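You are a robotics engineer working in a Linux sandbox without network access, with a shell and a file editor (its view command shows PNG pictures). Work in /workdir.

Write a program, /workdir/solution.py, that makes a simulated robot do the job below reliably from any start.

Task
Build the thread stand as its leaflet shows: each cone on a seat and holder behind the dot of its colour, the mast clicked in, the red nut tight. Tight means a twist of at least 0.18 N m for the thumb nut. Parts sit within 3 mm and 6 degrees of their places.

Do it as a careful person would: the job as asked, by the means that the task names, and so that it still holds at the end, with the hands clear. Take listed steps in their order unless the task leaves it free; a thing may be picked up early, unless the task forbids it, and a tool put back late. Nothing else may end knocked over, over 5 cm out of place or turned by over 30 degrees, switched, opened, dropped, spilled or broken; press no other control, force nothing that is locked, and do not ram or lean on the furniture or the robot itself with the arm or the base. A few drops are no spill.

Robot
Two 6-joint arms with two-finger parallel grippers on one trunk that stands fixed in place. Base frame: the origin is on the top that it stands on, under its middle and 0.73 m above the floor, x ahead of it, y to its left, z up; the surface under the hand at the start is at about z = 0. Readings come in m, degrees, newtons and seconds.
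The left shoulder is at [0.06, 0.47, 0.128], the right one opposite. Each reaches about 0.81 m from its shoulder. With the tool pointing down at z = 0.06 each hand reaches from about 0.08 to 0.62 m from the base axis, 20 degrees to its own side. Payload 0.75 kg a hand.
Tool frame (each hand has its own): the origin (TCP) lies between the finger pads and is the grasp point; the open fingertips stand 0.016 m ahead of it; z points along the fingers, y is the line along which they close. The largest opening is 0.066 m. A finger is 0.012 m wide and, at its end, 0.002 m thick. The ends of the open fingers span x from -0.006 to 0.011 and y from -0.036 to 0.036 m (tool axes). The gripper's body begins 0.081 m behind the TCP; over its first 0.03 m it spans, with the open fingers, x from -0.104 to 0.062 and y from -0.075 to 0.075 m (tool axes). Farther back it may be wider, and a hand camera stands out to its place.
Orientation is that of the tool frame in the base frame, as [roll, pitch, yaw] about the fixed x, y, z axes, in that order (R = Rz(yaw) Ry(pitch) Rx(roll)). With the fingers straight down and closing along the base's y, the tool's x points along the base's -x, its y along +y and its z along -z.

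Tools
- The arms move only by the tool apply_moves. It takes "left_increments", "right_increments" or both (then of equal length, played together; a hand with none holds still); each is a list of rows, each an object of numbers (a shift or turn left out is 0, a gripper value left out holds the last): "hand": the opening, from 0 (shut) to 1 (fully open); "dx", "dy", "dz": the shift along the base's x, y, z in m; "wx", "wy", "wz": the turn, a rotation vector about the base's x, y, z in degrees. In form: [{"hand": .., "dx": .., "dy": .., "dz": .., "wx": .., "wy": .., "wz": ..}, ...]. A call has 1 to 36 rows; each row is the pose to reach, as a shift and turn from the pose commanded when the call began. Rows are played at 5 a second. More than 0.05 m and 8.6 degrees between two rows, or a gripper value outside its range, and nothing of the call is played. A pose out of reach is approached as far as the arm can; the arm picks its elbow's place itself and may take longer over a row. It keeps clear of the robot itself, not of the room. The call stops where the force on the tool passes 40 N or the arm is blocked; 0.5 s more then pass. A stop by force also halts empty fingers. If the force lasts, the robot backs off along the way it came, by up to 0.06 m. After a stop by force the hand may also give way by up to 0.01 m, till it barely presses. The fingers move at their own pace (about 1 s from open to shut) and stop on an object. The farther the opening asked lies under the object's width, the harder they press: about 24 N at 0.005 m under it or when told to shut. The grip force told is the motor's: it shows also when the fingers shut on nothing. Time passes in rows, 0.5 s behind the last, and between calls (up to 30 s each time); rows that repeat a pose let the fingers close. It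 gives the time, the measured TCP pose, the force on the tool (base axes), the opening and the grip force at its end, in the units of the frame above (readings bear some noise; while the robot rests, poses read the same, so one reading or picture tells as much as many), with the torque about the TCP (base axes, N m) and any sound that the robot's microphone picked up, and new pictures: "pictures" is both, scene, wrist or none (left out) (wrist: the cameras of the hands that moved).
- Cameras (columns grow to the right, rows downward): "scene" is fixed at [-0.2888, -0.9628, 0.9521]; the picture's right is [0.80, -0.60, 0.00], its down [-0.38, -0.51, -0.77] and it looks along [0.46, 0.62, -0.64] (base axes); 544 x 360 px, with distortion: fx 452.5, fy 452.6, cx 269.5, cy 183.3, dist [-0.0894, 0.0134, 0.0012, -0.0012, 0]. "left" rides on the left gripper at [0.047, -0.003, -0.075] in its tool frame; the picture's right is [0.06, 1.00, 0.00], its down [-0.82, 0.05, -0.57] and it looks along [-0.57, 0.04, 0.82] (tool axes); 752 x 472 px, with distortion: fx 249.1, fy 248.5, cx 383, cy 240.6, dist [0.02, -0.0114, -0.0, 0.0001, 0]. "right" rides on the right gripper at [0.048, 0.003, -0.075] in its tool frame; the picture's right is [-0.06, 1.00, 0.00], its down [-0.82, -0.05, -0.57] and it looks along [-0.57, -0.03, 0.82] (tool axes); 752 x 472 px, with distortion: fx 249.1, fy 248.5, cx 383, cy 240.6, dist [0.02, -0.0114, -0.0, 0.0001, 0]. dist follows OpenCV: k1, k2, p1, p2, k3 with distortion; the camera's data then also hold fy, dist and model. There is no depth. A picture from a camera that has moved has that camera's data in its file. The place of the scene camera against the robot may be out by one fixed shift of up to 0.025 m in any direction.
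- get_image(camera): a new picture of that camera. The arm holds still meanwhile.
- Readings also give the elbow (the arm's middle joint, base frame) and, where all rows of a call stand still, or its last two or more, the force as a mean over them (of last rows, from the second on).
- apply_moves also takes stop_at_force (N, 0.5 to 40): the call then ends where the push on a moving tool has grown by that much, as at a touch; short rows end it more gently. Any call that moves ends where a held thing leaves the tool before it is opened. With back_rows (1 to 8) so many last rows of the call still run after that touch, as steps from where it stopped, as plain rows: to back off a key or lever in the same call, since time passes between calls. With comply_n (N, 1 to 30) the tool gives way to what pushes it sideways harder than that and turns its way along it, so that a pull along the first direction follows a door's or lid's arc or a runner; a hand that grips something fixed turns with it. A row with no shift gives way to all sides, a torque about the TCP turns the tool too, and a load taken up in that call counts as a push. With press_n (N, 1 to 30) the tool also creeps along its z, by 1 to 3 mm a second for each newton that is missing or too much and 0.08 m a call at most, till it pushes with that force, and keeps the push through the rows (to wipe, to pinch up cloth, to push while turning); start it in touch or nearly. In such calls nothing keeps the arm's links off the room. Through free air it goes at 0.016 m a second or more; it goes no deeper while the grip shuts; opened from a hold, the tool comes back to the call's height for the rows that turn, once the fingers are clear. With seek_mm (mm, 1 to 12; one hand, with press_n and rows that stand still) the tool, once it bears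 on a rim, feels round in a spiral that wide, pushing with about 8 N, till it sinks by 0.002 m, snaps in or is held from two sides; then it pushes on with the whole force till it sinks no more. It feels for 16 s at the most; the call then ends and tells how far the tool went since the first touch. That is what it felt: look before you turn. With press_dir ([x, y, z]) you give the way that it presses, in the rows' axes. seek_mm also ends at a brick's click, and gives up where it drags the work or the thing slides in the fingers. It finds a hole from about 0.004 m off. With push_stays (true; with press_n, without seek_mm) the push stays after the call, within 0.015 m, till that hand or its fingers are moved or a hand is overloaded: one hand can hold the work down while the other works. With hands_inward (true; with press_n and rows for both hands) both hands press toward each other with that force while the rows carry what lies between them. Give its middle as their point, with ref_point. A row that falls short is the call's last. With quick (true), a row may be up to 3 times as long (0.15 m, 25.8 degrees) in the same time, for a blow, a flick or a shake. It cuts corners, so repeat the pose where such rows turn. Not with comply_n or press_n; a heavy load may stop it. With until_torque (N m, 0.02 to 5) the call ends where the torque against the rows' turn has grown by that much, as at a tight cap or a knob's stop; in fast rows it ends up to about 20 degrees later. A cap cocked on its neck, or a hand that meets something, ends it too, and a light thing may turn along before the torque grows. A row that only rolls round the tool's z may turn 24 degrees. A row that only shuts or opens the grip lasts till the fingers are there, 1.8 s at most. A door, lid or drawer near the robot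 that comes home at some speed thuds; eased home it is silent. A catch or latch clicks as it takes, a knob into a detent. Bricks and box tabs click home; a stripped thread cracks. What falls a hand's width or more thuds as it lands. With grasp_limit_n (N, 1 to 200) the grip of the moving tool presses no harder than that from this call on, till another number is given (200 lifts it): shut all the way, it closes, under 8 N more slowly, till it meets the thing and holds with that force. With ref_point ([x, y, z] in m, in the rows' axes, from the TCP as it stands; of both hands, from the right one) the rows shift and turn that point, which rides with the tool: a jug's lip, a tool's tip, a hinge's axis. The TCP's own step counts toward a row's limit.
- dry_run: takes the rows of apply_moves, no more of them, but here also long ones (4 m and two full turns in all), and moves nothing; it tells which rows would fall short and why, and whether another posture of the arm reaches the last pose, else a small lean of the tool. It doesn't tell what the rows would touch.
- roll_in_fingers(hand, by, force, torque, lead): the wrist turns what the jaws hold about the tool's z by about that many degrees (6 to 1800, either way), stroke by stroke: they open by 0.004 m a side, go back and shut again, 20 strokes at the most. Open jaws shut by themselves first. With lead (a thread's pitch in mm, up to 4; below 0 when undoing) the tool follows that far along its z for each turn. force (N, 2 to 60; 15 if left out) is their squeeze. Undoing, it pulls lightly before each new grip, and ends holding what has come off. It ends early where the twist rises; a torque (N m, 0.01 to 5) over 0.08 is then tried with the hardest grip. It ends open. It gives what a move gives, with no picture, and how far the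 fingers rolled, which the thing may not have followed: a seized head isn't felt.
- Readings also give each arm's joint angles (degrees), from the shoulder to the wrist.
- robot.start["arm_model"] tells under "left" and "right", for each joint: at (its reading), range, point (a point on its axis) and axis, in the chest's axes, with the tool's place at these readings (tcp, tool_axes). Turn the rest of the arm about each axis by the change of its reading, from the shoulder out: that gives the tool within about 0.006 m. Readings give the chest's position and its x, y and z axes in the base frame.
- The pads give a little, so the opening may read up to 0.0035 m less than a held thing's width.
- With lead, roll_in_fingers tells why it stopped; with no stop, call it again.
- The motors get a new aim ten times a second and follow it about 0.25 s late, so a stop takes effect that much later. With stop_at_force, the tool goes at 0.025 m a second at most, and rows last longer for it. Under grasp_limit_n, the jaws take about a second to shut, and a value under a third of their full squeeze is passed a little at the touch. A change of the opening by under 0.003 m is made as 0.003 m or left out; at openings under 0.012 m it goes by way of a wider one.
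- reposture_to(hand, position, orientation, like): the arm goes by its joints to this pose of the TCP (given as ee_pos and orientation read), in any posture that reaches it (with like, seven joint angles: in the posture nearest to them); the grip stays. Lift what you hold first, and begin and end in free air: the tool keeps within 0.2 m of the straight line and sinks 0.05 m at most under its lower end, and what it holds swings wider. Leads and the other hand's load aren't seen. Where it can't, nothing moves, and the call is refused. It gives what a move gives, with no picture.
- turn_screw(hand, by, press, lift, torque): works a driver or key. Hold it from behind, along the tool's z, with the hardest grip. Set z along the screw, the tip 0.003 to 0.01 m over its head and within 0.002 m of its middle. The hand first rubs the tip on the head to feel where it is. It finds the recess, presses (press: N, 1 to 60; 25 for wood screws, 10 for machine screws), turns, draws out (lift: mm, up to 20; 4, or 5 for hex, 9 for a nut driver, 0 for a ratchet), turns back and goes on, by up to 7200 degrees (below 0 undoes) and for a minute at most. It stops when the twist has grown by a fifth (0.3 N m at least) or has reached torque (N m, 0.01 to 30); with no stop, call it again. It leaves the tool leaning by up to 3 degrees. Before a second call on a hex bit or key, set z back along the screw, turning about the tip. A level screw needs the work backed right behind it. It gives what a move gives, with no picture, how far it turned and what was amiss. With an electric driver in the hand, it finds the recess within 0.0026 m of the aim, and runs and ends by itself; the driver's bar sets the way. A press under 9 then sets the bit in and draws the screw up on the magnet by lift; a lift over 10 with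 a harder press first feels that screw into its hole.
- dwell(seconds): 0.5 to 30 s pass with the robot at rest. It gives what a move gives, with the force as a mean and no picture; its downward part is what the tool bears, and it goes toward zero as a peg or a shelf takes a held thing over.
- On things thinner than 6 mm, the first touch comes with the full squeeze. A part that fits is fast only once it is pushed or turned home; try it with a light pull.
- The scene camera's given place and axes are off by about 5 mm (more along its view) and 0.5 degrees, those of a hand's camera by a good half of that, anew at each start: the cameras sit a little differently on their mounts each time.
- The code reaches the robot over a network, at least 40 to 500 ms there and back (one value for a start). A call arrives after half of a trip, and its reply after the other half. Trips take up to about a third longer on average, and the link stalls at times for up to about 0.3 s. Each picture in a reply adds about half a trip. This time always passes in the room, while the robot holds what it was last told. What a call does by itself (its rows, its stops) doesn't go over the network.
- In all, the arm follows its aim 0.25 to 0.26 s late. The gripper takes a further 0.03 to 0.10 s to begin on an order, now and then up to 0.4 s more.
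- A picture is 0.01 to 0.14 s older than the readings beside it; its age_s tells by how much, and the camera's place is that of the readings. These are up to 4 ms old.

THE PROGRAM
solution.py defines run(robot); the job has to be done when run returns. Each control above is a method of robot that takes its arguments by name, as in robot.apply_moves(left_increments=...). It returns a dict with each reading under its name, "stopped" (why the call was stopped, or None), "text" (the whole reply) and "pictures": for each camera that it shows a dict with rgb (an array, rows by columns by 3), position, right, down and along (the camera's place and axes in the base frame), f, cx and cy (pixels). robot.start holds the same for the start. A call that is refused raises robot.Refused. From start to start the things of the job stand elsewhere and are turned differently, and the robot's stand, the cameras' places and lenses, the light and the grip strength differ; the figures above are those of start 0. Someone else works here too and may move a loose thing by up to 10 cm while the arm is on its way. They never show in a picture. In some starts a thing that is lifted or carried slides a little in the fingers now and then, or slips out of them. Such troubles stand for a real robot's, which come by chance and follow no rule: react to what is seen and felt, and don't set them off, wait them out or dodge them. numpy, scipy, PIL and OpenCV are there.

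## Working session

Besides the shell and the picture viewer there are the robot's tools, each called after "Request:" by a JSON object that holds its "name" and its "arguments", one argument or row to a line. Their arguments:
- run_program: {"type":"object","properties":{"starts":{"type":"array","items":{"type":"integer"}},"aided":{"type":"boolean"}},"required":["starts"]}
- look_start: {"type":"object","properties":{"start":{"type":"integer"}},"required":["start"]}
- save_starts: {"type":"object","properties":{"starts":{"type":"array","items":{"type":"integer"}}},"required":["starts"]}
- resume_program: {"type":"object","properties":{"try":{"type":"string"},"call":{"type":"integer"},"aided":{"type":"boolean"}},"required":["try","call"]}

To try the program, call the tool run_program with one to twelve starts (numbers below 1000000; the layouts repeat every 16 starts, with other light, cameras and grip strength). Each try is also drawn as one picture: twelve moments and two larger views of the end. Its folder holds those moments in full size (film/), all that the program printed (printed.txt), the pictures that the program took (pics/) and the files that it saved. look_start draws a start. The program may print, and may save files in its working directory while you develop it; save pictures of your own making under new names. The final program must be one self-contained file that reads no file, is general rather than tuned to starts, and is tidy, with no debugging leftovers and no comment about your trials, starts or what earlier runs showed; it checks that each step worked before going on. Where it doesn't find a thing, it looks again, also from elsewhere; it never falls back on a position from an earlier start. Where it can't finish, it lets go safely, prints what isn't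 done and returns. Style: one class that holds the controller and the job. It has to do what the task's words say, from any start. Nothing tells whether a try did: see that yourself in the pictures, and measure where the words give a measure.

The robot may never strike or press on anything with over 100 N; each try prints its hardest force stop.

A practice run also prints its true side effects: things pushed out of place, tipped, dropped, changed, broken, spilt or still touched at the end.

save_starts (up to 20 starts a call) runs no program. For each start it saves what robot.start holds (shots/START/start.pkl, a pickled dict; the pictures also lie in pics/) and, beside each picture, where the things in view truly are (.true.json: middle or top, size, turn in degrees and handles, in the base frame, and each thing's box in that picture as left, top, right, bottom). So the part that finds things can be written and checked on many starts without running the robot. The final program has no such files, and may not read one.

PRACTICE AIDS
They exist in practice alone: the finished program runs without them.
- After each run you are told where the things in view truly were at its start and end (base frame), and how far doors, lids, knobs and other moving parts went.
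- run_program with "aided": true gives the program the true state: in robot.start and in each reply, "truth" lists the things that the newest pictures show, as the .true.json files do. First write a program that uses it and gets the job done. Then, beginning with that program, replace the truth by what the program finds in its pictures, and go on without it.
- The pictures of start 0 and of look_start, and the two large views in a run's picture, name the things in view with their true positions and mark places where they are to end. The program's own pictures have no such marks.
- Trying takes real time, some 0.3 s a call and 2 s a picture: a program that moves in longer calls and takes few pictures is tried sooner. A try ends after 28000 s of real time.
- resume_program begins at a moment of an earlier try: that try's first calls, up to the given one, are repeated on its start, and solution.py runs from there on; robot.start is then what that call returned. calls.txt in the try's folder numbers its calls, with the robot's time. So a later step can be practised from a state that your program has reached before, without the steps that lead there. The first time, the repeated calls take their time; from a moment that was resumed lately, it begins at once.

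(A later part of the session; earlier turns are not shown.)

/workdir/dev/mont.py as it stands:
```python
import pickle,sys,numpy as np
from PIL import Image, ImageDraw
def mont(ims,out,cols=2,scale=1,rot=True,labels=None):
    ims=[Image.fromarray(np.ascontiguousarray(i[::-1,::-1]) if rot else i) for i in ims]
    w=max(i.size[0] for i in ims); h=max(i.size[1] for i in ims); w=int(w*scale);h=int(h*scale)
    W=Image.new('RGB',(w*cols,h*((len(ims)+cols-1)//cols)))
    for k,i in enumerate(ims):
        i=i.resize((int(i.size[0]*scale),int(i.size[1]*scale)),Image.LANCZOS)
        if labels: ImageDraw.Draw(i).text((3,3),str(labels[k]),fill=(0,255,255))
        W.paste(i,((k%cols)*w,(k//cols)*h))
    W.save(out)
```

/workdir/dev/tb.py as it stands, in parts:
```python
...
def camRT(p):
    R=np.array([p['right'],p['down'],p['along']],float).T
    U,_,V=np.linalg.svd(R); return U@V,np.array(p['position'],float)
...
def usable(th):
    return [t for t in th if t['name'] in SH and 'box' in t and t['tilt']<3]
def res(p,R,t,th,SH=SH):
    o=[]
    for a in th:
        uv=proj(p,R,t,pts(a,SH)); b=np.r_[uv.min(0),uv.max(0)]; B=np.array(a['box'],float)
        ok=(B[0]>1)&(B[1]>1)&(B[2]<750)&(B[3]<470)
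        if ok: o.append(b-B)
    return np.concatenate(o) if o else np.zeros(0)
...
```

```bash
cd /workdir; cat > dev/tb2.py <<'E'
from tb import *
log=pickle.load(open('runs/003_start10/log.pkl','rb'))
print([ (i,sum('box' in t for t in l[2]['truth']),len(l[2]['truth'])) for i,l in enumerate(log)])
print(log[5][2]['truth'][-3:])
data=[]
for s in range(16):
  st=pickle.load(open(f'shots/{s}/start.pkl','rb'))
  for h in ('left','right'):
    th=usable(json.load(open(f'shots/{s}/pics/000_{h}.true.json'))['things'])
    p=st['pictures'][h]
    if len(res(p,*camRT(p),th))>=20: data.append((p,th))
def sh(q): return {'cone seat':[(q[0],0),(q[1],0.011)],'cone holder':[(q[2],0),(q[3],0.041)],'overlock thread cone':[(q[4],0),(q[5],q[9]),(q[6],0.108)],'thumb nut':[(q[7],0),(q[7],0.016)],'brass collar':[(q[8],0),(q[8],0.01)]}
q0=np.array([.027,.027,.0175,.0125,.027,.021,.0125,.016,.0105,0.098])
def f(x):
    o=[]
    for k,(p,th) in enumerate(data):
        R,t=camRT(p); y=x[10+6*k:16+6*k]
        o.append(res(p,Ro.from_rotvec(y[:3]).as_matrix()@R,t+y[3:],th,sh(x[:10])))
    return np.concatenate(o)
s=least_squares(f,np.r_[q0,np.zeros(6*len(data))],loss='soft_l1',x_scale=0.01,max_nfev=25)
print(s.x[:10]*1000,np.std(s.fun),np.median(abs(s.fun)))
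for k,(p,th) in enumerate(data[:4]):
    R,t=camRT(p); y=s.x[10+6*k:16+6*k]
    for a in th: print(k,a['name'],a['box'],res(p,Ro.from_rotvec(y[:3]).as_matrix()@R,t+y[3:],[a],sh(s.x[:10])))
E
cd dev; ln -sf ../runs runs; ln -sf ../shots shots; python3 tb2.py
```

```text
[(0, 0, 16), (1, 0, 16), (2, 0, 16), (3, 0, 16), (4, 0, 16), (5, 0, 16), (6, 0, 16), (7, 0, 16), (8, 0, 16), (9, 0, 16), (10, 0, 16), (11, 0, 16), (12, 0, 16), (13, 0, 16), (14, 0, 16), (15, 0, 16), (16, 0, 16), (17, 0, 16), (18, 0, 16), (19, 0, 16), (20, 0, 16), (21, 0, 16), (22, 0, 16), (23, 0, 16)]
[{'name': 'brass collar', 'centre': [0.076, -0.139, 0.005], 'size': [0.022, 0.021, 0.01], 'yaw': -39.0, 'tilt': 0, 'foot_top_z': [0.0, 0.01]}, {'name': 'square mast', 'centre': [0.268, -0.333, 0.111], 'size': [0.016, 0.016, 0.201], 'yaw': -73.0, 'tilt': 0, 'foot_top_z': [0.01, 0.211]}, {'name': 'thumb nut', 'centre': [0.295, -0.251, 0.008], 'size': [0.032, 0.032, 0.016], 'yaw': 117.0, 'tilt': 0, 'foot_top_z': [0.0, 0.016]}]
[ 26.97  28.58  17.38  13.45  23.54  10.77 -11.99  15.99  10.58  90.66] 5.808991329503255 0.5330025962986866
0 cone seat [300, 77, 347, 129] [-0.57 -0.23 -0.14  1.05]
0 cone holder [400, 75, 431, 108] [-0.16  0.03 -0.34  0.43]
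0 overlock thread cone [-35, 161, -2, 177] []
0 cone seat [429, 136, 471, 178] [0.28 0.11 0.14 0.47]
0 cone seat [368, 135, 409, 178] [ 0.17  0.35  0.65 -0.  ]
0 cone holder [144, 57, 198, 93] [-0.97  0.09  0.4  -0.82]
0 overlock thread cone [-34, 108, 44, 169] []
0 cone seat [434, 221, 466, 252] [-1.16 -0.81  1.29 -1.13]
0 cone holder [206, -31, 259, 23] []
0 overlock thread cone [-12, 195, 65, 224] []
0 brass collar [107, -32, 140, -4] []
0 thumb nut [86, 78, 126, 111] [-0.31  0.61  1.64 -0.82]
1 cone seat [567, -35, 650, 49] []
1 cone holder [710, -22, 776, 24] []
1 overlock thread cone [41, 102, 169, 170] [-0.18 -2.82  1.51 -4.64]
1 cone seat [711, 41, 789, 115] []
1 overlock thread cone [101, 198, 171, 265] [ 0.24  0.67 20.97  2.14]
1 cone seat [629, 47, 705, 115] [ 0.89  1.33 -1.25 -0.87]
1 cone holder [397, -38, 439, 17] []
1 overlock thread cone [106, 66, 227, 140] [-1.14  4.28 -0.9  -6.04]
1 cone seat [667, 171, 728, 215] [ 0.18  0.6   0.02 -0.76]
1 overlock thread cone [151, 175, 236, 244] [ 0.14 -0.08  0.54  0.7 ]
1 thumb nut [300, 8, 338, 53] [-0.23  0.06 -0.12  0.35]
2 cone seat [572, 96, 629, 147] [ 0.2  -0.35  0.4  -0.48]
2 cone holder [599, -34, 618, -29] []
2 overlock thread cone [-8, 73, 126, 141] []
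2 cone seat [619, 141, 675, 184] [ 0.42 -0.33 -0.72 -0.17]
2 cone holder [529, -37, 551, -31] []
2 overlock thread cone [101, 186, 190, 242] [-1.31 -6.06  0.22  1.84]
2 cone seat [525, 196, 554, 208] [-12.11  -0.2    0.93  22.3 ]
2 cone holder [489, 64, 532, 101] [ 0.12 -0.25  1.71 -0.05]
2 overlock thread cone [122, 63, 231, 129] [ 0.19  3.82 -0.57 -7.05]
2 cone seat [535, 265, 549, 279] [-21.1   -1.48  -0.55   9.69]
2 cone holder [390, 32, 423, 71] [-0.28 -0.25 -0.95  0.67]
2 overlock thread cone [145, 140, 233, 205] [ 0.63  1.39  0.17 -0.89]
2 thumb nut [252, 70, 284, 104] [0.01 0.42 1.88 0.37]
3 cone seat [279, 99, 325, 146] [ 0.15  0.53 -1.12  0.35]
3 cone holder [374, 70, 402, 104] [ 0.45 -0.44  0.21 -0.53]
3 cone seat [363, 124, 403, 167] [ 0.38  0.2   0.67 -0.73]
3 cone seat [287, 166, 326, 202] [-0.56  0.04 -1.15  0.32]
3 cone holder [173, -36, 229, -2] []
3 cone seat [354, 246, 382, 271] [-1.17  0.23  0.35  0.23]
3 cone holder [80, -33, 150, 18] []
3 overlock thread cone [-36, 166, 4, 216] []
3 thumb nut [37, 10, 83, 53] [ 1.25  2.98 -0.32 -4.94]
```

```bash
cd /workdir/dev; python3 -c "
import pickle,sys,cv2
from mont import *
log=pickle.load(open('runs/003_start10/log.pkl','rb'))
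g=lambda i: log[i][2]['pictures'][log[i][0]]['rgb'][::-1,::-1]
def c(i,x,y,w=160,h=120): return cv2.resize(g(i)[y:y+h,x:x+w],(640,480),interpolation=cv2.INTER_CUBIC)
mont([c(12,270,45),c(8,290,245),c(9,400,245),c(17,260,255),c(12,280,225),c(5,270,170)],'/tmp/a.png',rot=False,cols=2)
"
```

```text
(no output)
```

View /tmp/a.png

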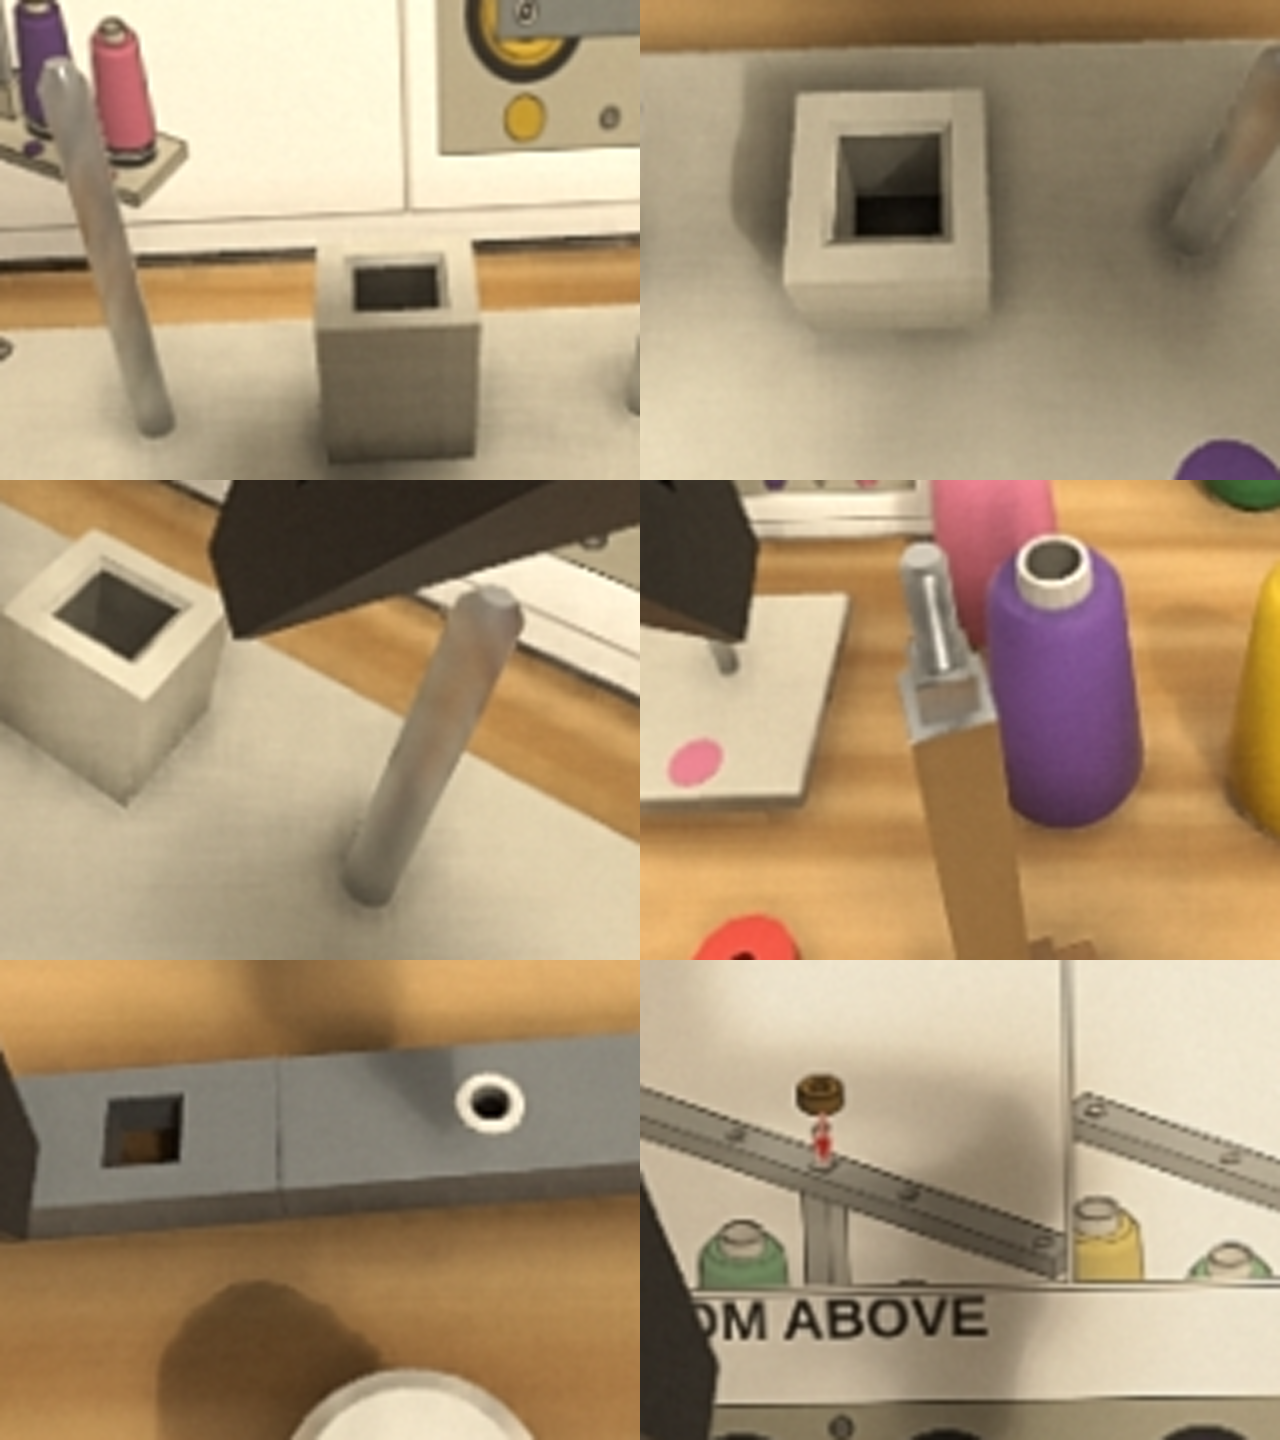

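```bash
cd /workdir/dev; cat > kin.py <<'E'
import numpy as np
from scipy.spatial.transform import Rotation as Ro
def rot(ax,a):
    c,s=np.cos(a),np.sin(a)
    return np.array({'x':[[1,0,0],[0,c,-s],[0,s,c]],'y':[[c,0,s],[0,1,0],[-s,0,c]],'z':[[c,-s,0],[s,c,0],[0,0,1]]}[ax])
def T(R=None,p=(0,0,0)):
    M=np.eye(4); M[:3,3]=p
    if R is not None: M[:3,:3]=R
    return M
def ori(yaw,lean=0):
    return rot('z',np.radians(yaw))@rot('y',np.radians(180-lean))
SH={'left':np.array([0.06,0.47,0.128]),'right':np.array([0.06,-0.47,0.128])}
L1,L2,L3=0.30584,0.30,0.1997
# q: waist, upper arm pitch down (from horizontal), elbow (relative), roll, pitch, spin
def frames(h,q):
    F=[T(rot('z',q[0]),SH[h])]
    F.append(F[-1]@T(rot('y',q[1])))
    F.append(F[-1]@T(rot('y',q[2]),(L1,0,0)))
    F.append(F[-1]@T(rot('x',q[3]),(L2,0,0)))
    F.append(F[-1]@T(rot('y',q[4])))
    F.append(F[-1]@T(rot('x',q[5])))
    F.append(F[-1]@T(rot('y',np.pi/2),(L3,0,0)))
    return F
def fk(h,q): return frames(h,q)[-1]
AX=[2,1,1,0,1,0]
def jac(h,q):
    F=frames(h,q); p=F[-1][:3,3]
    return np.array([np.r_[np.cross(F[i][:3,a],p-F[i][:3,3]),F[i][:3,a]] for i,a in enumerate(AX)]).T
def ik(h,M):
    w=M[:3,3]-L3*M[:3,2]-SH[h]; d=np.linalg.norm(w)
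    c=(d*d-L1*L1-L2*L2)/(2*L1*L2)
    if abs(c)>1: return None
    q2=np.arccos(c); q0=np.arctan2(w[1],w[0])
    q1=-np.arctan2(w[2],np.hypot(w[0],w[1]))-np.arctan2(L2*np.sin(q2),L1+L2*c)
    W=(rot('z',q0)@rot('y',q1+q2)).T@M[:3,:3]@rot('y',-np.pi/2)
    q4=np.arccos(np.clip(W[0,0],-1,1)); q3=np.arctan2(W[1,0],-W[2,0]); q5=np.arctan2(W[0,1],W[0,2])
    return np.array([q0,q1,q2,q3,q4,q5])
def pose(r,h): return T(Ro.from_euler('xyz',r[h+'_orientation'],degrees=True).as_matrix(),r[h+'_ee_pos'])
if __name__=='__main__':
    import pickle
    np.set_printoptions(precision=2,suppress=True,linewidth=170)
    log=pickle.load(open('runs/003_start10/log.pkl','rb'))
    for h,c,r in log[1::2]:
        M=pose(r,h); q=ik(h,M); j=np.array(r[h+'_joint angles'])[[0,1,3,4,5,6]]
        print(h,np.degrees(q),j,np.abs(fk(h,q)-M).max())
        p=r['pictures'][h]; C=T(np.array([p['right'],p['down'],p['along']]).T,p['position'])
        print((np.linalg.inv(M)@C)[:3].ravel()*1000)
E
python3 kin.py
```

```text
left [-30.4  -92.45  83.99   0.11  98.87 -30.19] [ 30.4 -13.7  95.2  -0.1  98.9  30.2] 2.220446049250313e-16
[  61.71 -816.44 -574.15   47.08  998.11   50.27   35.81   -2.67   -0.35 -575.23  817.9   -74.67]
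right [ 54.74 -49.33  43.63 -16.4   83.52  54.5 ] [ 54.7  29.5  54.7 -16.3  83.7  54.4] 1.1102230246251565e-16
[ -58.4  -817.04 -573.57   46.69  998.26  -48.56  -32.6     3.16   -1.11 -574.48  818.52  -75.5 ]
right [ 42.03 -62.83  71.64 -14.14  67.75  45.48] [ 42.   15.9  82.9 -14.1  67.7  45.4] 3.2873009869760494e-16
[ -57.9  -816.65 -574.21   46.82  998.38  -48.82  -31.28    2.88   -2.41 -575.01  818.15  -75.3 ]
right [ 42.73 -29.    11.72  15.84 120.72  49.52] [ 42.7  49.7  23.1  15.9 120.7  49.5] 4.440892098500626e-16
[ -57.91 -817.   -573.73   47.07  998.34  -48.03  -32.49    2.67   -1.02 -574.67  818.41  -75.96]
right [ 54.29 -66.21  85.84  -2.93  52.03  10.8 ] [54.3 12.6 97.1 -3.  52.1 10.8] 1.1102230246251565e-16
[ -58.67 -816.49 -574.47   47.06  998.28  -48.32  -33.14    2.31   -0.76 -575.46  817.92  -75.3 ]
right [ 61.49 -60.98  83.49 -10.39  61.86  66.06] [ 61.5  17.8  94.7 -10.4  61.8  66. ] 2.220446049250313e-16
[ -58.33 -816.39 -574.52   46.99  998.35  -49.05  -31.84    3.07   -2.11 -575.43  817.8   -75.41]
right [ 65.29 -66.57  91.54  -0.42  65.63  65.36] [ 65.3  12.2 102.8  -0.3  65.6  65.3] 2.220446049250313e-16
[ -59.12 -816.93 -573.7    46.86  998.25  -49.15  -32.71    2.86   -1.49 -574.62  818.36  -75.82]
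right [  29.03 -102.81   84.11    0.53  107.95   29.3 ] [ 29.1 -24.1  95.4   0.5 107.9  29.3] 1.1102230246251565e-16
[ -58.66 -816.43 -574.44   46.98  998.31  -48.45  -33.21    2.87   -0.65 -575.35  817.85  -75.5 ]
right [  48.83 -120.07  107.15  -14.56   89.07   47.1 ] [ 48.7 -41.3 118.4 -14.4  89.1  46.9] 2.3678975447083417e-16
[ -58.45 -817.24 -573.33   46.96  998.27  -48.99  -31.98    2.58   -2.05 -574.24  818.73  -75.6 ]
right [ 16.7  -89.22 100.58   0.74  77.59  16.74] [ 16.7 -10.5 111.8   0.8  77.6  16.6] 2.220446049250313e-16
[ -57.59 -816.41 -574.6    46.85  998.39  -48.04  -31.73    2.65   -1.67 -575.48  817.87  -75.73]
left [-44.3  -71.24 103.9    0.07  56.7  -44.14] [ 44.3   7.6 115.1   0.   56.7  44.1] 2.220446049250313e-16
[  60.84 -816.67 -573.98   47.14  998.11   49.02   36.04   -2.39   -1.2  -575.05  818.11  -74.8 ]
left [-44.24 -71.09 104.     0.16  56.51 -44.02] [ 44.2   7.7 115.2  -0.1  56.6  44. ] 2.220446049250313e-16
[  61.67 -816.78 -573.72   47.24  998.1    49.84   36.33   -2.34   -1.06 -574.86  818.26  -75.  ]
```

```bash
cd /workdir; cat > dev/exp_common.py <<'E'
import pickle,time
class Exp:
    def __init__(s,robot):
        s.r=robot; s.log=[('start',None,robot.start)]
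        s.cmd={h:pose(robot.start,h) for h in('left','right')}
    def path(s,h,Ms,pic='wrist',hand=None,hold=2,**kw):
        rows=[]; C=s.cmd[h]
        for M in list(Ms)+[Ms[-1]]*hold:
            d=M[:3,3]-C[:3,3]; w=Ro.from_matrix(M[:3,:3]@C[:3,:3].T).as_rotvec(degrees=True)
            rows.append(dict(dx=d[0],dy=d[1],dz=d[2],wx=w[0],wy=w[1],wz=w[2]))
            if hand is not None: rows[-1]['hand']=hand
        if pic: kw['pictures']=pic
        r=s.r.apply_moves(**{h+'_increments':rows},**kw)
        s.cmd[h]=Ms[-1]; s.log.append((h,Ms[-1],r))
        if r['stopped']: print(len(s.log)-1,'stopped',r['stopped'])
        return r
    def go(s,h,M,**kw):
        C=s.cmd[h]; d=M[:3,3]-C[:3,3]; w=Ro.from_matrix(M[:3,:3]@C[:3,:3].T).as_rotvec()
        n=int(max(np.linalg.norm(d)/0.03,np.degrees(np.linalg.norm(w))/7))+1
        return s.path(h,[T(Ro.from_rotvec(w*k/n).as_matrix()@C[:3,:3],C[:3,3]+d*k/n) for k in range(1,n+1)],**kw)
    def save(s): pickle.dump(s.log,open('log.pkl','wb'))
E
(sed '/^if __name__/,$d' dev/kin.py; cat dev/exp_common.py; cat <<'E'
def run(robot):
    e=Exp(robot); rng=np.random.default_rng(int(robot.start['left_ee_pos'][0]*1e4))
    for h,o,sg in (('right','left',1),('left','right',-1)):
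        e.go(o,T(ori(0),[0.33,0.35*sg,0.30]),pic=None)
        e.go(h,T(ori(0),[0.33,-0.12*sg,0.25]),pic=None)
        n=0
        while n<30:
            p=[rng.uniform(0.28,0.42),rng.uniform(-0.18,0.05) if sg>0 else rng.uniform(-0.1,0.12),rng.uniform(0.11,0.25)]
            M=T(ori(sg*rng.uniform(-30,90),rng.uniform(-15,30)),p); q=ik(h,M)
            if q is None or q[2]<0.35 or abs(q[4])>2.0 or abs(q[3])>0.8: continue
            if (M@[0.06,0,-0.1,1])[2]<0.16: continue
            c=M[:3,:3].T@(np.array([0.40,-0.07,0.01])-p)-[0.047,0,-0.075]
            a=np.degrees(np.arctan2(-c[0],c[2]))
            if not 0<a<40 or abs(c[1]/c[2])>0.5: continue
            e.go(h,M); n+=1
        M=T(ori(sg*30,10),[0.38,-0.08 if sg>0 else 0.03,0.13]); e.go(h,M); q=ik(h,M)
        for j in range(6):
            st=np.radians([0.12,0.15,0.15,0.2,0.2,0.2][j])
            for k,d in enumerate([1]*8+[-1]*16+[1]*8):
                q[j]+=d*st
                e.path(h,[fk(h,q)],pic='wrist' if (sg>0 and k%4==3) else None)
        e.go(h,T(ori(0),[0.33,-0.12*sg,0.28]),pic=None)
    e.save()
E
) > solution.py
```

```text
(no output)
```

Request:
{"name": "run_program", "arguments": {
  "starts": [1],
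  "aided": true
}}

```text
start 1: the program ran to its end; ended at 687 s after 452 calls; force stops 0; side effects: none; picture: runs/004_start1/film.png
truly, at the start (base frame, m): cone seat middle [0.295, 0.189, 0.006], turned -89.0 degrees; cone holder middle [0.144, 0.136, 0.021], turned -91.0 degrees; overlock thread cone middle [0.27, -0.42, 0.054], turned -107.0 degrees; cone seat middle [0.346, 0.277, 0.006], turned -93.0 degrees; cone holder middle [0.145, 0.071, 0.021], turned -91.0 degrees; overlock thread cone middle [0.399, -0.398, 0.054], turned -89.0 degrees; cone seat middle [0.426, 0.155, 0.006], turned -90.0 degrees; cone holder middle [0.254, 0.064, 0.021], turned -87.0 degrees; overlock thread cone middle [0.262, -0.284, 0.054], turned -76.0 degrees; cone seat middle [0.563, 0.199, 0.006], turned -127.0 degrees; cone holder middle [0.226, -0.052, 0.021], turned -102.0 degrees; overlock thread cone middle [0.344, -0.311, 0.054], turned -100.0 degrees; thread guide bar middle [0.322, -0.06, 0.006], turned -90.0 degrees; brass collar middle [0.116, -0.019, 0.005], turned -26.0 degrees; square mast middle [0.135, -0.192, 0.111], turned -109.0 degrees; thumb nut middle [0.258, -0.208, 0.008], turned -50.0 degrees
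truly, at the end (base frame, m): cone seat middle [0.295, 0.189, 0.006], turned -89.0 degrees; cone holder middle [0.144, 0.136, 0.021], turned -91.0 degrees; overlock thread cone middle [0.27, -0.42, 0.054], turned -107.0 degrees; cone seat middle [0.346, 0.277, 0.006], turned -93.0 degrees; cone holder middle [0.145, 0.071, 0.021], turned -91.0 degrees; overlock thread cone middle [0.399, -0.398, 0.054], turned -89.0 degrees; cone seat middle [0.426, 0.155, 0.006], turned -90.0 degrees; cone holder middle [0.254, 0.064, 0.021], turned -87.0 degrees; overlock thread cone middle [0.262, -0.284, 0.054], turned -76.0 degrees; cone seat middle [0.563, 0.199, 0.006], turned -127.0 degrees; cone holder middle [0.226, -0.052, 0.021], turned -102.0 degrees; overlock thread cone middle [0.344, -0.311, 0.054], turned -100.0 degrees; thread guide bar middle [0.322, -0.06, 0.006], turned -90.0 degrees; brass collar middle [0.116, -0.019, 0.005], turned -26.0 degrees; square mast middle [0.135, -0.192, 0.111], turned -109.0 degrees; thumb nut middle [0.258, -0.208, 0.008], turned -50.0 degrees
```

```bash
cd /workdir/dev; df -h /workdir | tail -1; du -sh runs/004_start1; cat > plot.py <<'E'
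import numpy as np, cv2
COL=[(200,0,0),(0,130,0),(0,0,220),(200,120,0),(160,0,160),(0,150,150)]
def panels(ps,out,cols=3,w=480,h=300):
    """ps: list of (title,[(x,y,line?)...])"""
    W=np.full((h*((len(ps)+cols-1)//cols),w*cols,3),255,np.uint8)
    for k,(t,ss) in enumerate(ps):
        I=np.full((h,w,3),255,np.uint8)
        X=np.concatenate([np.asarray(s[0],float) for s in ss]);Y=np.concatenate([np.asarray(s[1],float) for s in ss])
        x0,x1,y0,y1=np.nanmin(X),np.nanmax(X)+1e-9,np.nanmin(Y),np.nanmax(Y)+1e-9
        f=lambda x,y:(int(50+(x-x0)/(x1-x0)*(w-65)),int(h-25-(y-y0)/(y1-y0)*(h-50)))
        for v in np.linspace(0,1,5):
            y=y0+v*(y1-y0);x=x0+v*(x1-x0)
            cv2.line(I,f(x0,y),f(x1,y),(225,225,225));cv2.line(I,f(x,y0),f(x,y1),(225,225,225))
            cv2.putText(I,'%.3g'%y,(2,f(x0,y)[1]+4),0,0.38,(0,0,0));cv2.putText(I,'%.3g'%x,(f(x,y0)[0]-14,h-8),0,0.38,(0,0,0))
        for c,s in zip(COL*5,ss):
            P=[f(x,y) for x,y in zip(s[0],s[1]) if np.isfinite(x+y)]
            for p in P: cv2.circle(I,p,2,c,-1)
            if len(s)>2 and s[2]: cv2.polylines(I,[np.array(P)],False,c)
        cv2.putText(I,t,(55,15),0,0.5,(0,0,0))
        W[(k//cols)*h:(k//cols+1)*h,(k%cols)*w:(k%cols+1)*w]=I
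    cv2.imwrite(out,W[...,::-1])
E
cat > fr.py <<'E'
from kin import *; from plot import *; import pickle
np.set_printoptions(precision=2,suppress=True,linewidth=170)
log=pickle.load(open('runs/004_start1/log.pkl','rb'))
ps=[]
for h,i0 in (('right',3),('left',229)):
    L=log[i0:i0+223]
    qc=np.array([ik(h,l[1]) for l in L]); qr=np.array([ik(h,pose(l[2],h)) for l in L])
    tau=np.array([jac(h,q).T@np.r_[l[2][h+'_mean force'],l[2][h+'_moment']] for q,l in zip(qr,L)])
    qc,qr=np.degrees(qc),np.degrees(qr)
    if h=='right':
      for j in range(6):
        s=slice(30+32*j,63+32*j)
        ps.append((f'{h} j{j} read vs cmd',[(qc[s,j]-qc[s,j][0],qr[s,j]-qc[s,j][0],1)]))
    for j in range(6):
        dq=np.diff(qc[:31,j]); e=(qr-qc)[1:31,j]
        if h=='right': ps.append((f'{h} j{j} tau vs err',[((qr-qc)[31:,j],tau[31:,j]),(e[dq>0],tau[1:31,j][dq>0]),(e[dq<0],tau[1:31,j][dq<0])]))
        print(h,j,'up',e[dq>0].mean().round(2),e[dq>0].std().round(2),'down',e[dq<0].mean().round(2),e[dq<0].std().round(2))
panels(ps,'/tmp/a.png')
E
python3 fr.py
```

```text
/dev/vda        252G  1.7G   80G   2% /
182M	runs/004_start1
right 0 up -0.37 0.3 down -0.29 0.28
right 1 up -0.98 0.5 down 1.21 0.64
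right 2 up -0.35 0.71 down 1.14 1.05
right 3 up 0.71 0.63 down 0.75 0.59
right 4 up 0.1 1.02 down 0.88 1.0
right 5 up -0.41 0.52 down -0.36 0.4
left 0 up -0.09 0.23 down 0.1 0.18
left 1 up -0.67 0.25 down 1.49 0.2
left 2 up 0.55 0.48 down 1.45 0.49
left 3 up -0.17 0.39 down -0.13 0.59
left 4 up -0.69 0.29 down -0.52 0.46
left 5 up -0.04 0.25 down 0.21 0.18
```

View /tmp/a.png

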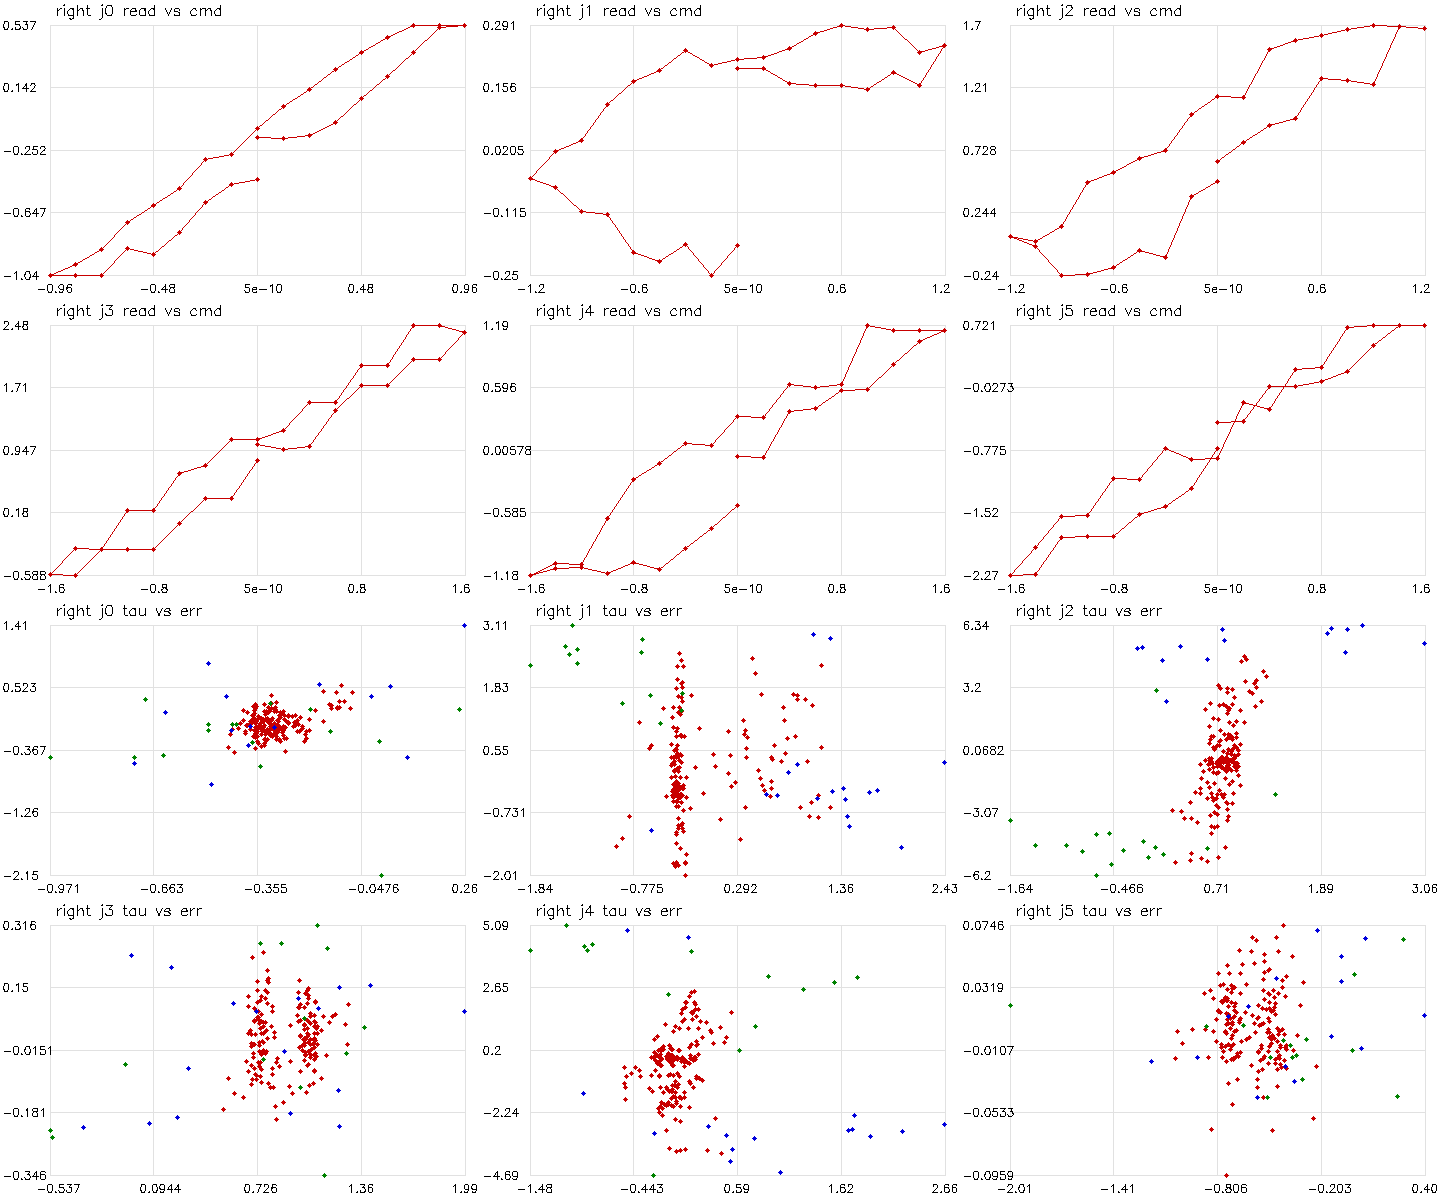

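```bash
cd /workdir/dev; cat > fr2.py <<'E'
from kin import *; from plot import *; import pickle
np.set_printoptions(precision=2,suppress=True,linewidth=170)
log=pickle.load(open('runs/004_start1/log.pkl','rb'))
ps=[]
for h,i0 in (('left',229),):
    L=log[i0:i0+223]
    qc=np.array([ik(h,l[1]) for l in L]); qr=np.array([ik(h,pose(l[2],h)) for l in L])
    jr=np.array([np.array(l[2][h+'_joint angles'])[[0,1,3,4,5,6]] for l in L])*[-1,1,1,-1,1,-1]+[0,-78.79,-11.21,0,0,0]
    tau=np.array([jac(h,q).T@np.r_[l[2][h+'_mean force'],l[2][h+'_moment']] for q,l in zip(qr,L)])
    qc,qr=np.degrees(qc),np.degrees(qr)
    n=np.arange(193)
    for j in range(6):
        ps.append((f'{h} j{j} cmd, read',[(n,qc[30:,j]-qc[30,j],1),(n,qr[30:,j]-qc[30,j],1),(n,jr[30:,j]-qc[30,j],1)]))
    P=np.array([l[2][h+'_ee_pos'] for l in L]); C=np.array([l[1][:3,3] for l in L])
    for j in (1,2): ps.append((f'tau {j}',[(n,tau[30:,j],1)]))
    for i in range(1,31,2): print(i,(qr-qc)[i],np.sign(qc[i]-qc[i-1]).astype(int),(P-C)[i]*1000,tau[i])
panels(ps,'/tmp/a.png',cols=2,w=760,h=300)
E
python3 fr2.py
```

```text
1 [ 0.06  1.33  1.41 -0.18 -0.8   0.16] [-1 -1  1  1 -1 -1] [  0.76  -2.33 -20.63] [-0.88  0.58 -1.92 -0.15 -2.55  0.02]
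3 [-0.04  1.44  0.56 -0.07 -0.83 -0.12] [-1 -1  1 -1 -1  1] [  0.89  -2.67 -15.08] [ 0.19 -1.38 -5.37 -0.01 -4.49 -0.05]
5 [ 0.12  1.75 -0.31 -0.72  0.5   0.27] [ 1 -1  1  1 -1  1] [ -0.12  -1.95 -13.87] [-0.1  -0.58 -4.77 -0.06 -3.13  0.02]
7 [-0.05  1.23  0.12 -0.31 -0.67  0.02] [ 1 -1  1 -1  1  1] [ 0.62 -3.66 -9.32] [-0.38 -0.28 -4.1  -0.   -2.95  0.  ]
9 [ 0.22  1.74  0.21 -0.64 -0.11  0.69] [ 1 -1  1  1 -1 -1] [  0.48  -0.88 -17.96] [ 0.15 -0.56 -4.95  0.16 -3.62  0.02]
11 [-0.09 -0.79  1.12 -0.12 -0.96 -0.38] [ 1  1  1 -1 -1  1] [-1.21 -0.46  1.66] [-0.28 -2.58 -2.08  0.06 -0.57 -0.02]
13 [-0.13  1.07  0.19 -0.29 -0.31  0.4 ] [ 1 -1  1  1 -1 -1] [-1.01 -2.41 -9.3 ] [-0.68 -0.25 -4.31  0.26 -2.76  0.  ]
15 [-0.28  1.47  0.55  0.12 -0.73 -0.4 ] [ 1 -1  1 -1  1  1] [ -0.78  -2.34 -15.26] [-0.11 -0.77 -4.98 -0.04 -4.24 -0.04]
17 [ 0.05  1.63  1.57  0.38 -0.8  -0.21] [-1 -1 -1 -1 -1  1] [  1.26   0.83 -24.93] [-0.    2.65  0.77 -0.07 -0.39  0.01]
19 [-0.1   1.61  0.68 -0.82 -0.32 -0.03] [ 1 -1 -1 -1  1  1] [ -1.93  -3.3  -17.03] [-0.24  3.06  2.33 -0.02  0.21 -0.01]
21 [-0.06  1.48  0.68  0.29 -0.5  -0.06] [-1 -1  1  1 -1 -1] [ -0.     0.49 -16.08] [-1.5  -0.1  -4.51  0.33 -3.43 -0.01]
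23 [ 0.   -0.58  1.37 -0.54 -0.54  0.23] [ 1  1 -1  1  1 -1] [-3.08  0.91 -1.92] [-0.1   2.65  5.74 -0.12  4.16 -0.01]
25 [ 0.03 -0.88  1.9  -0.08 -1.2   0.08] [-1  1 -1  1  1 -1] [-0.8   1.43 -1.94] [ 1.26  2.33  5.24 -0.11  4.04  0.05]
27 [-0.11  1.69  0.37  0.04 -0.71  0.  ] [ 1 -1  1 -1  1  1] [  1.68  -4.3  -16.59] [-0.33 -0.82 -4.24  0.02 -4.08 -0.08]
29 [ 0.08 -0.7   1.68 -0.46 -0.93 -0.14] [ 1  1 -1 -1  1  1] [-1.31  0.5  -2.14] [ 0.29  2.85  5.33  0.07  4.62 -0.04]
```

View /tmp/a.png

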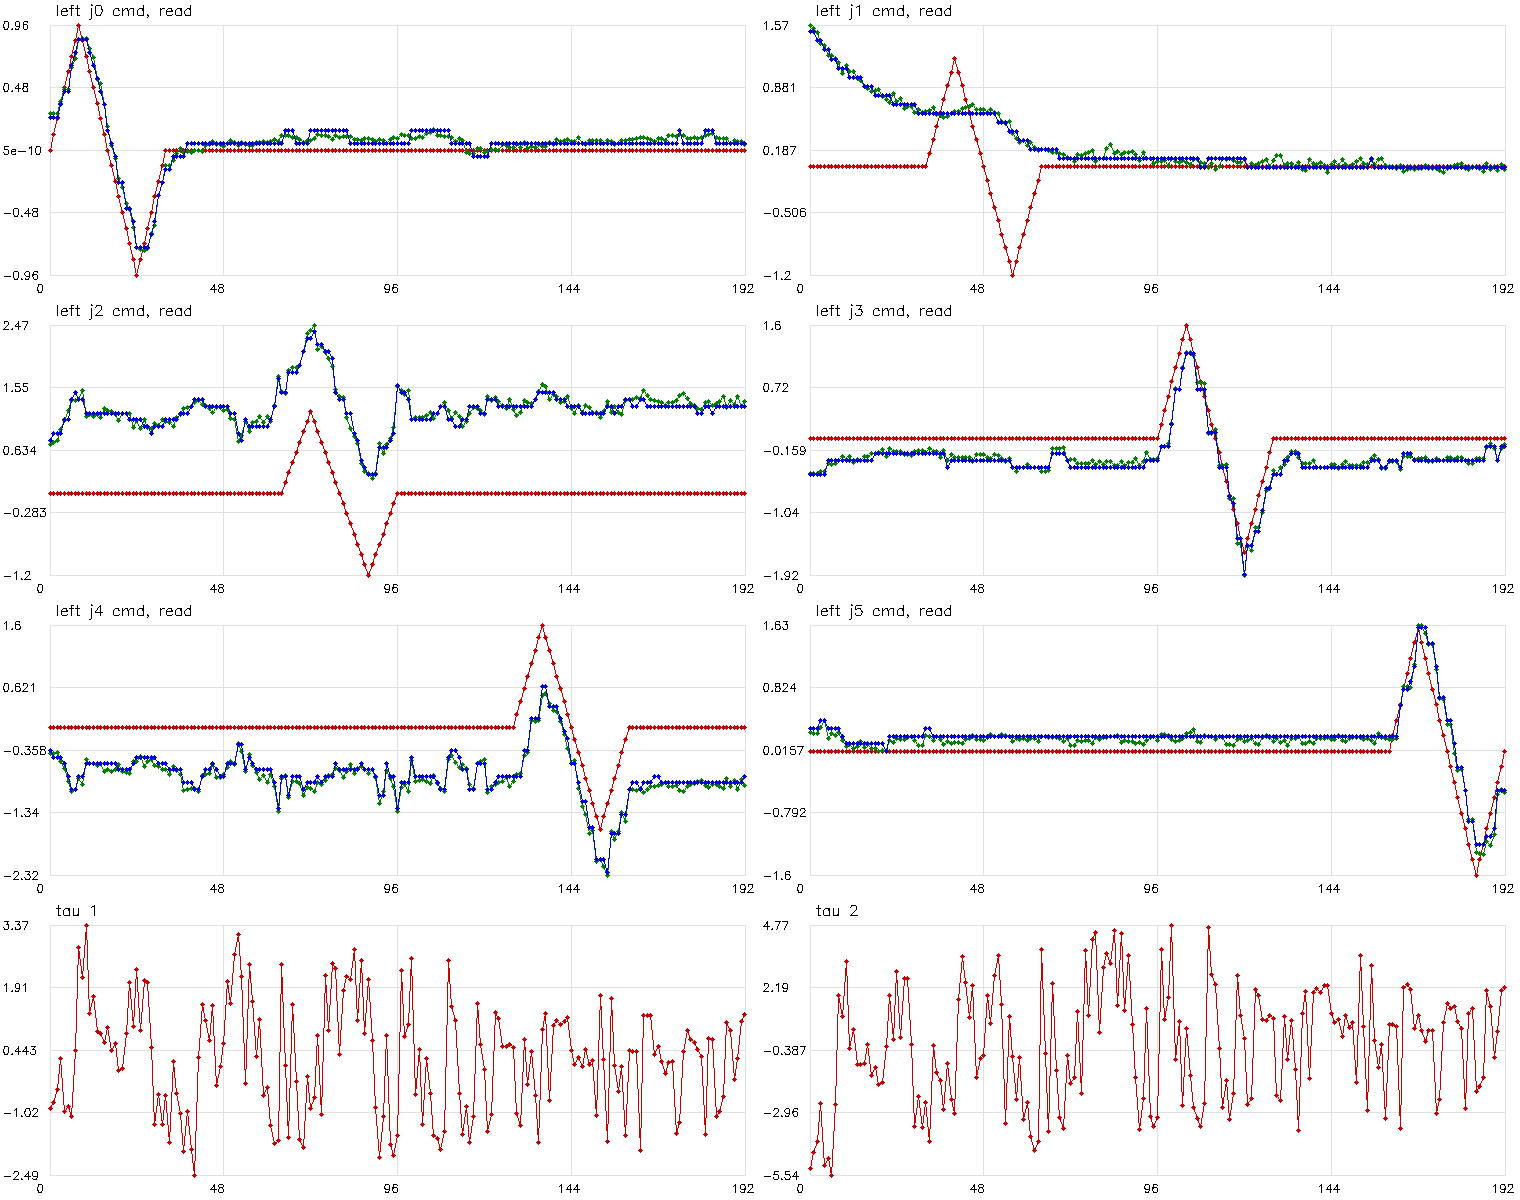

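```bash
cd /workdir/dev; cat > col.py <<'E'
from tb import *
import cv2
from mont import mont
ims=[];lab=[]
for s in range(16):
  st=pickle.load(open(f'shots/{s}/start.pkl','rb'))
  for h in ('left','right'):
    ims.append(st['pictures'][h]['rgb']); lab.append(f'{s}{h}')
mont(ims,'/tmp/a.png',cols=5,scale=0.42,labels=lab)
E
python3 col.py
```

```text
(no output)
```

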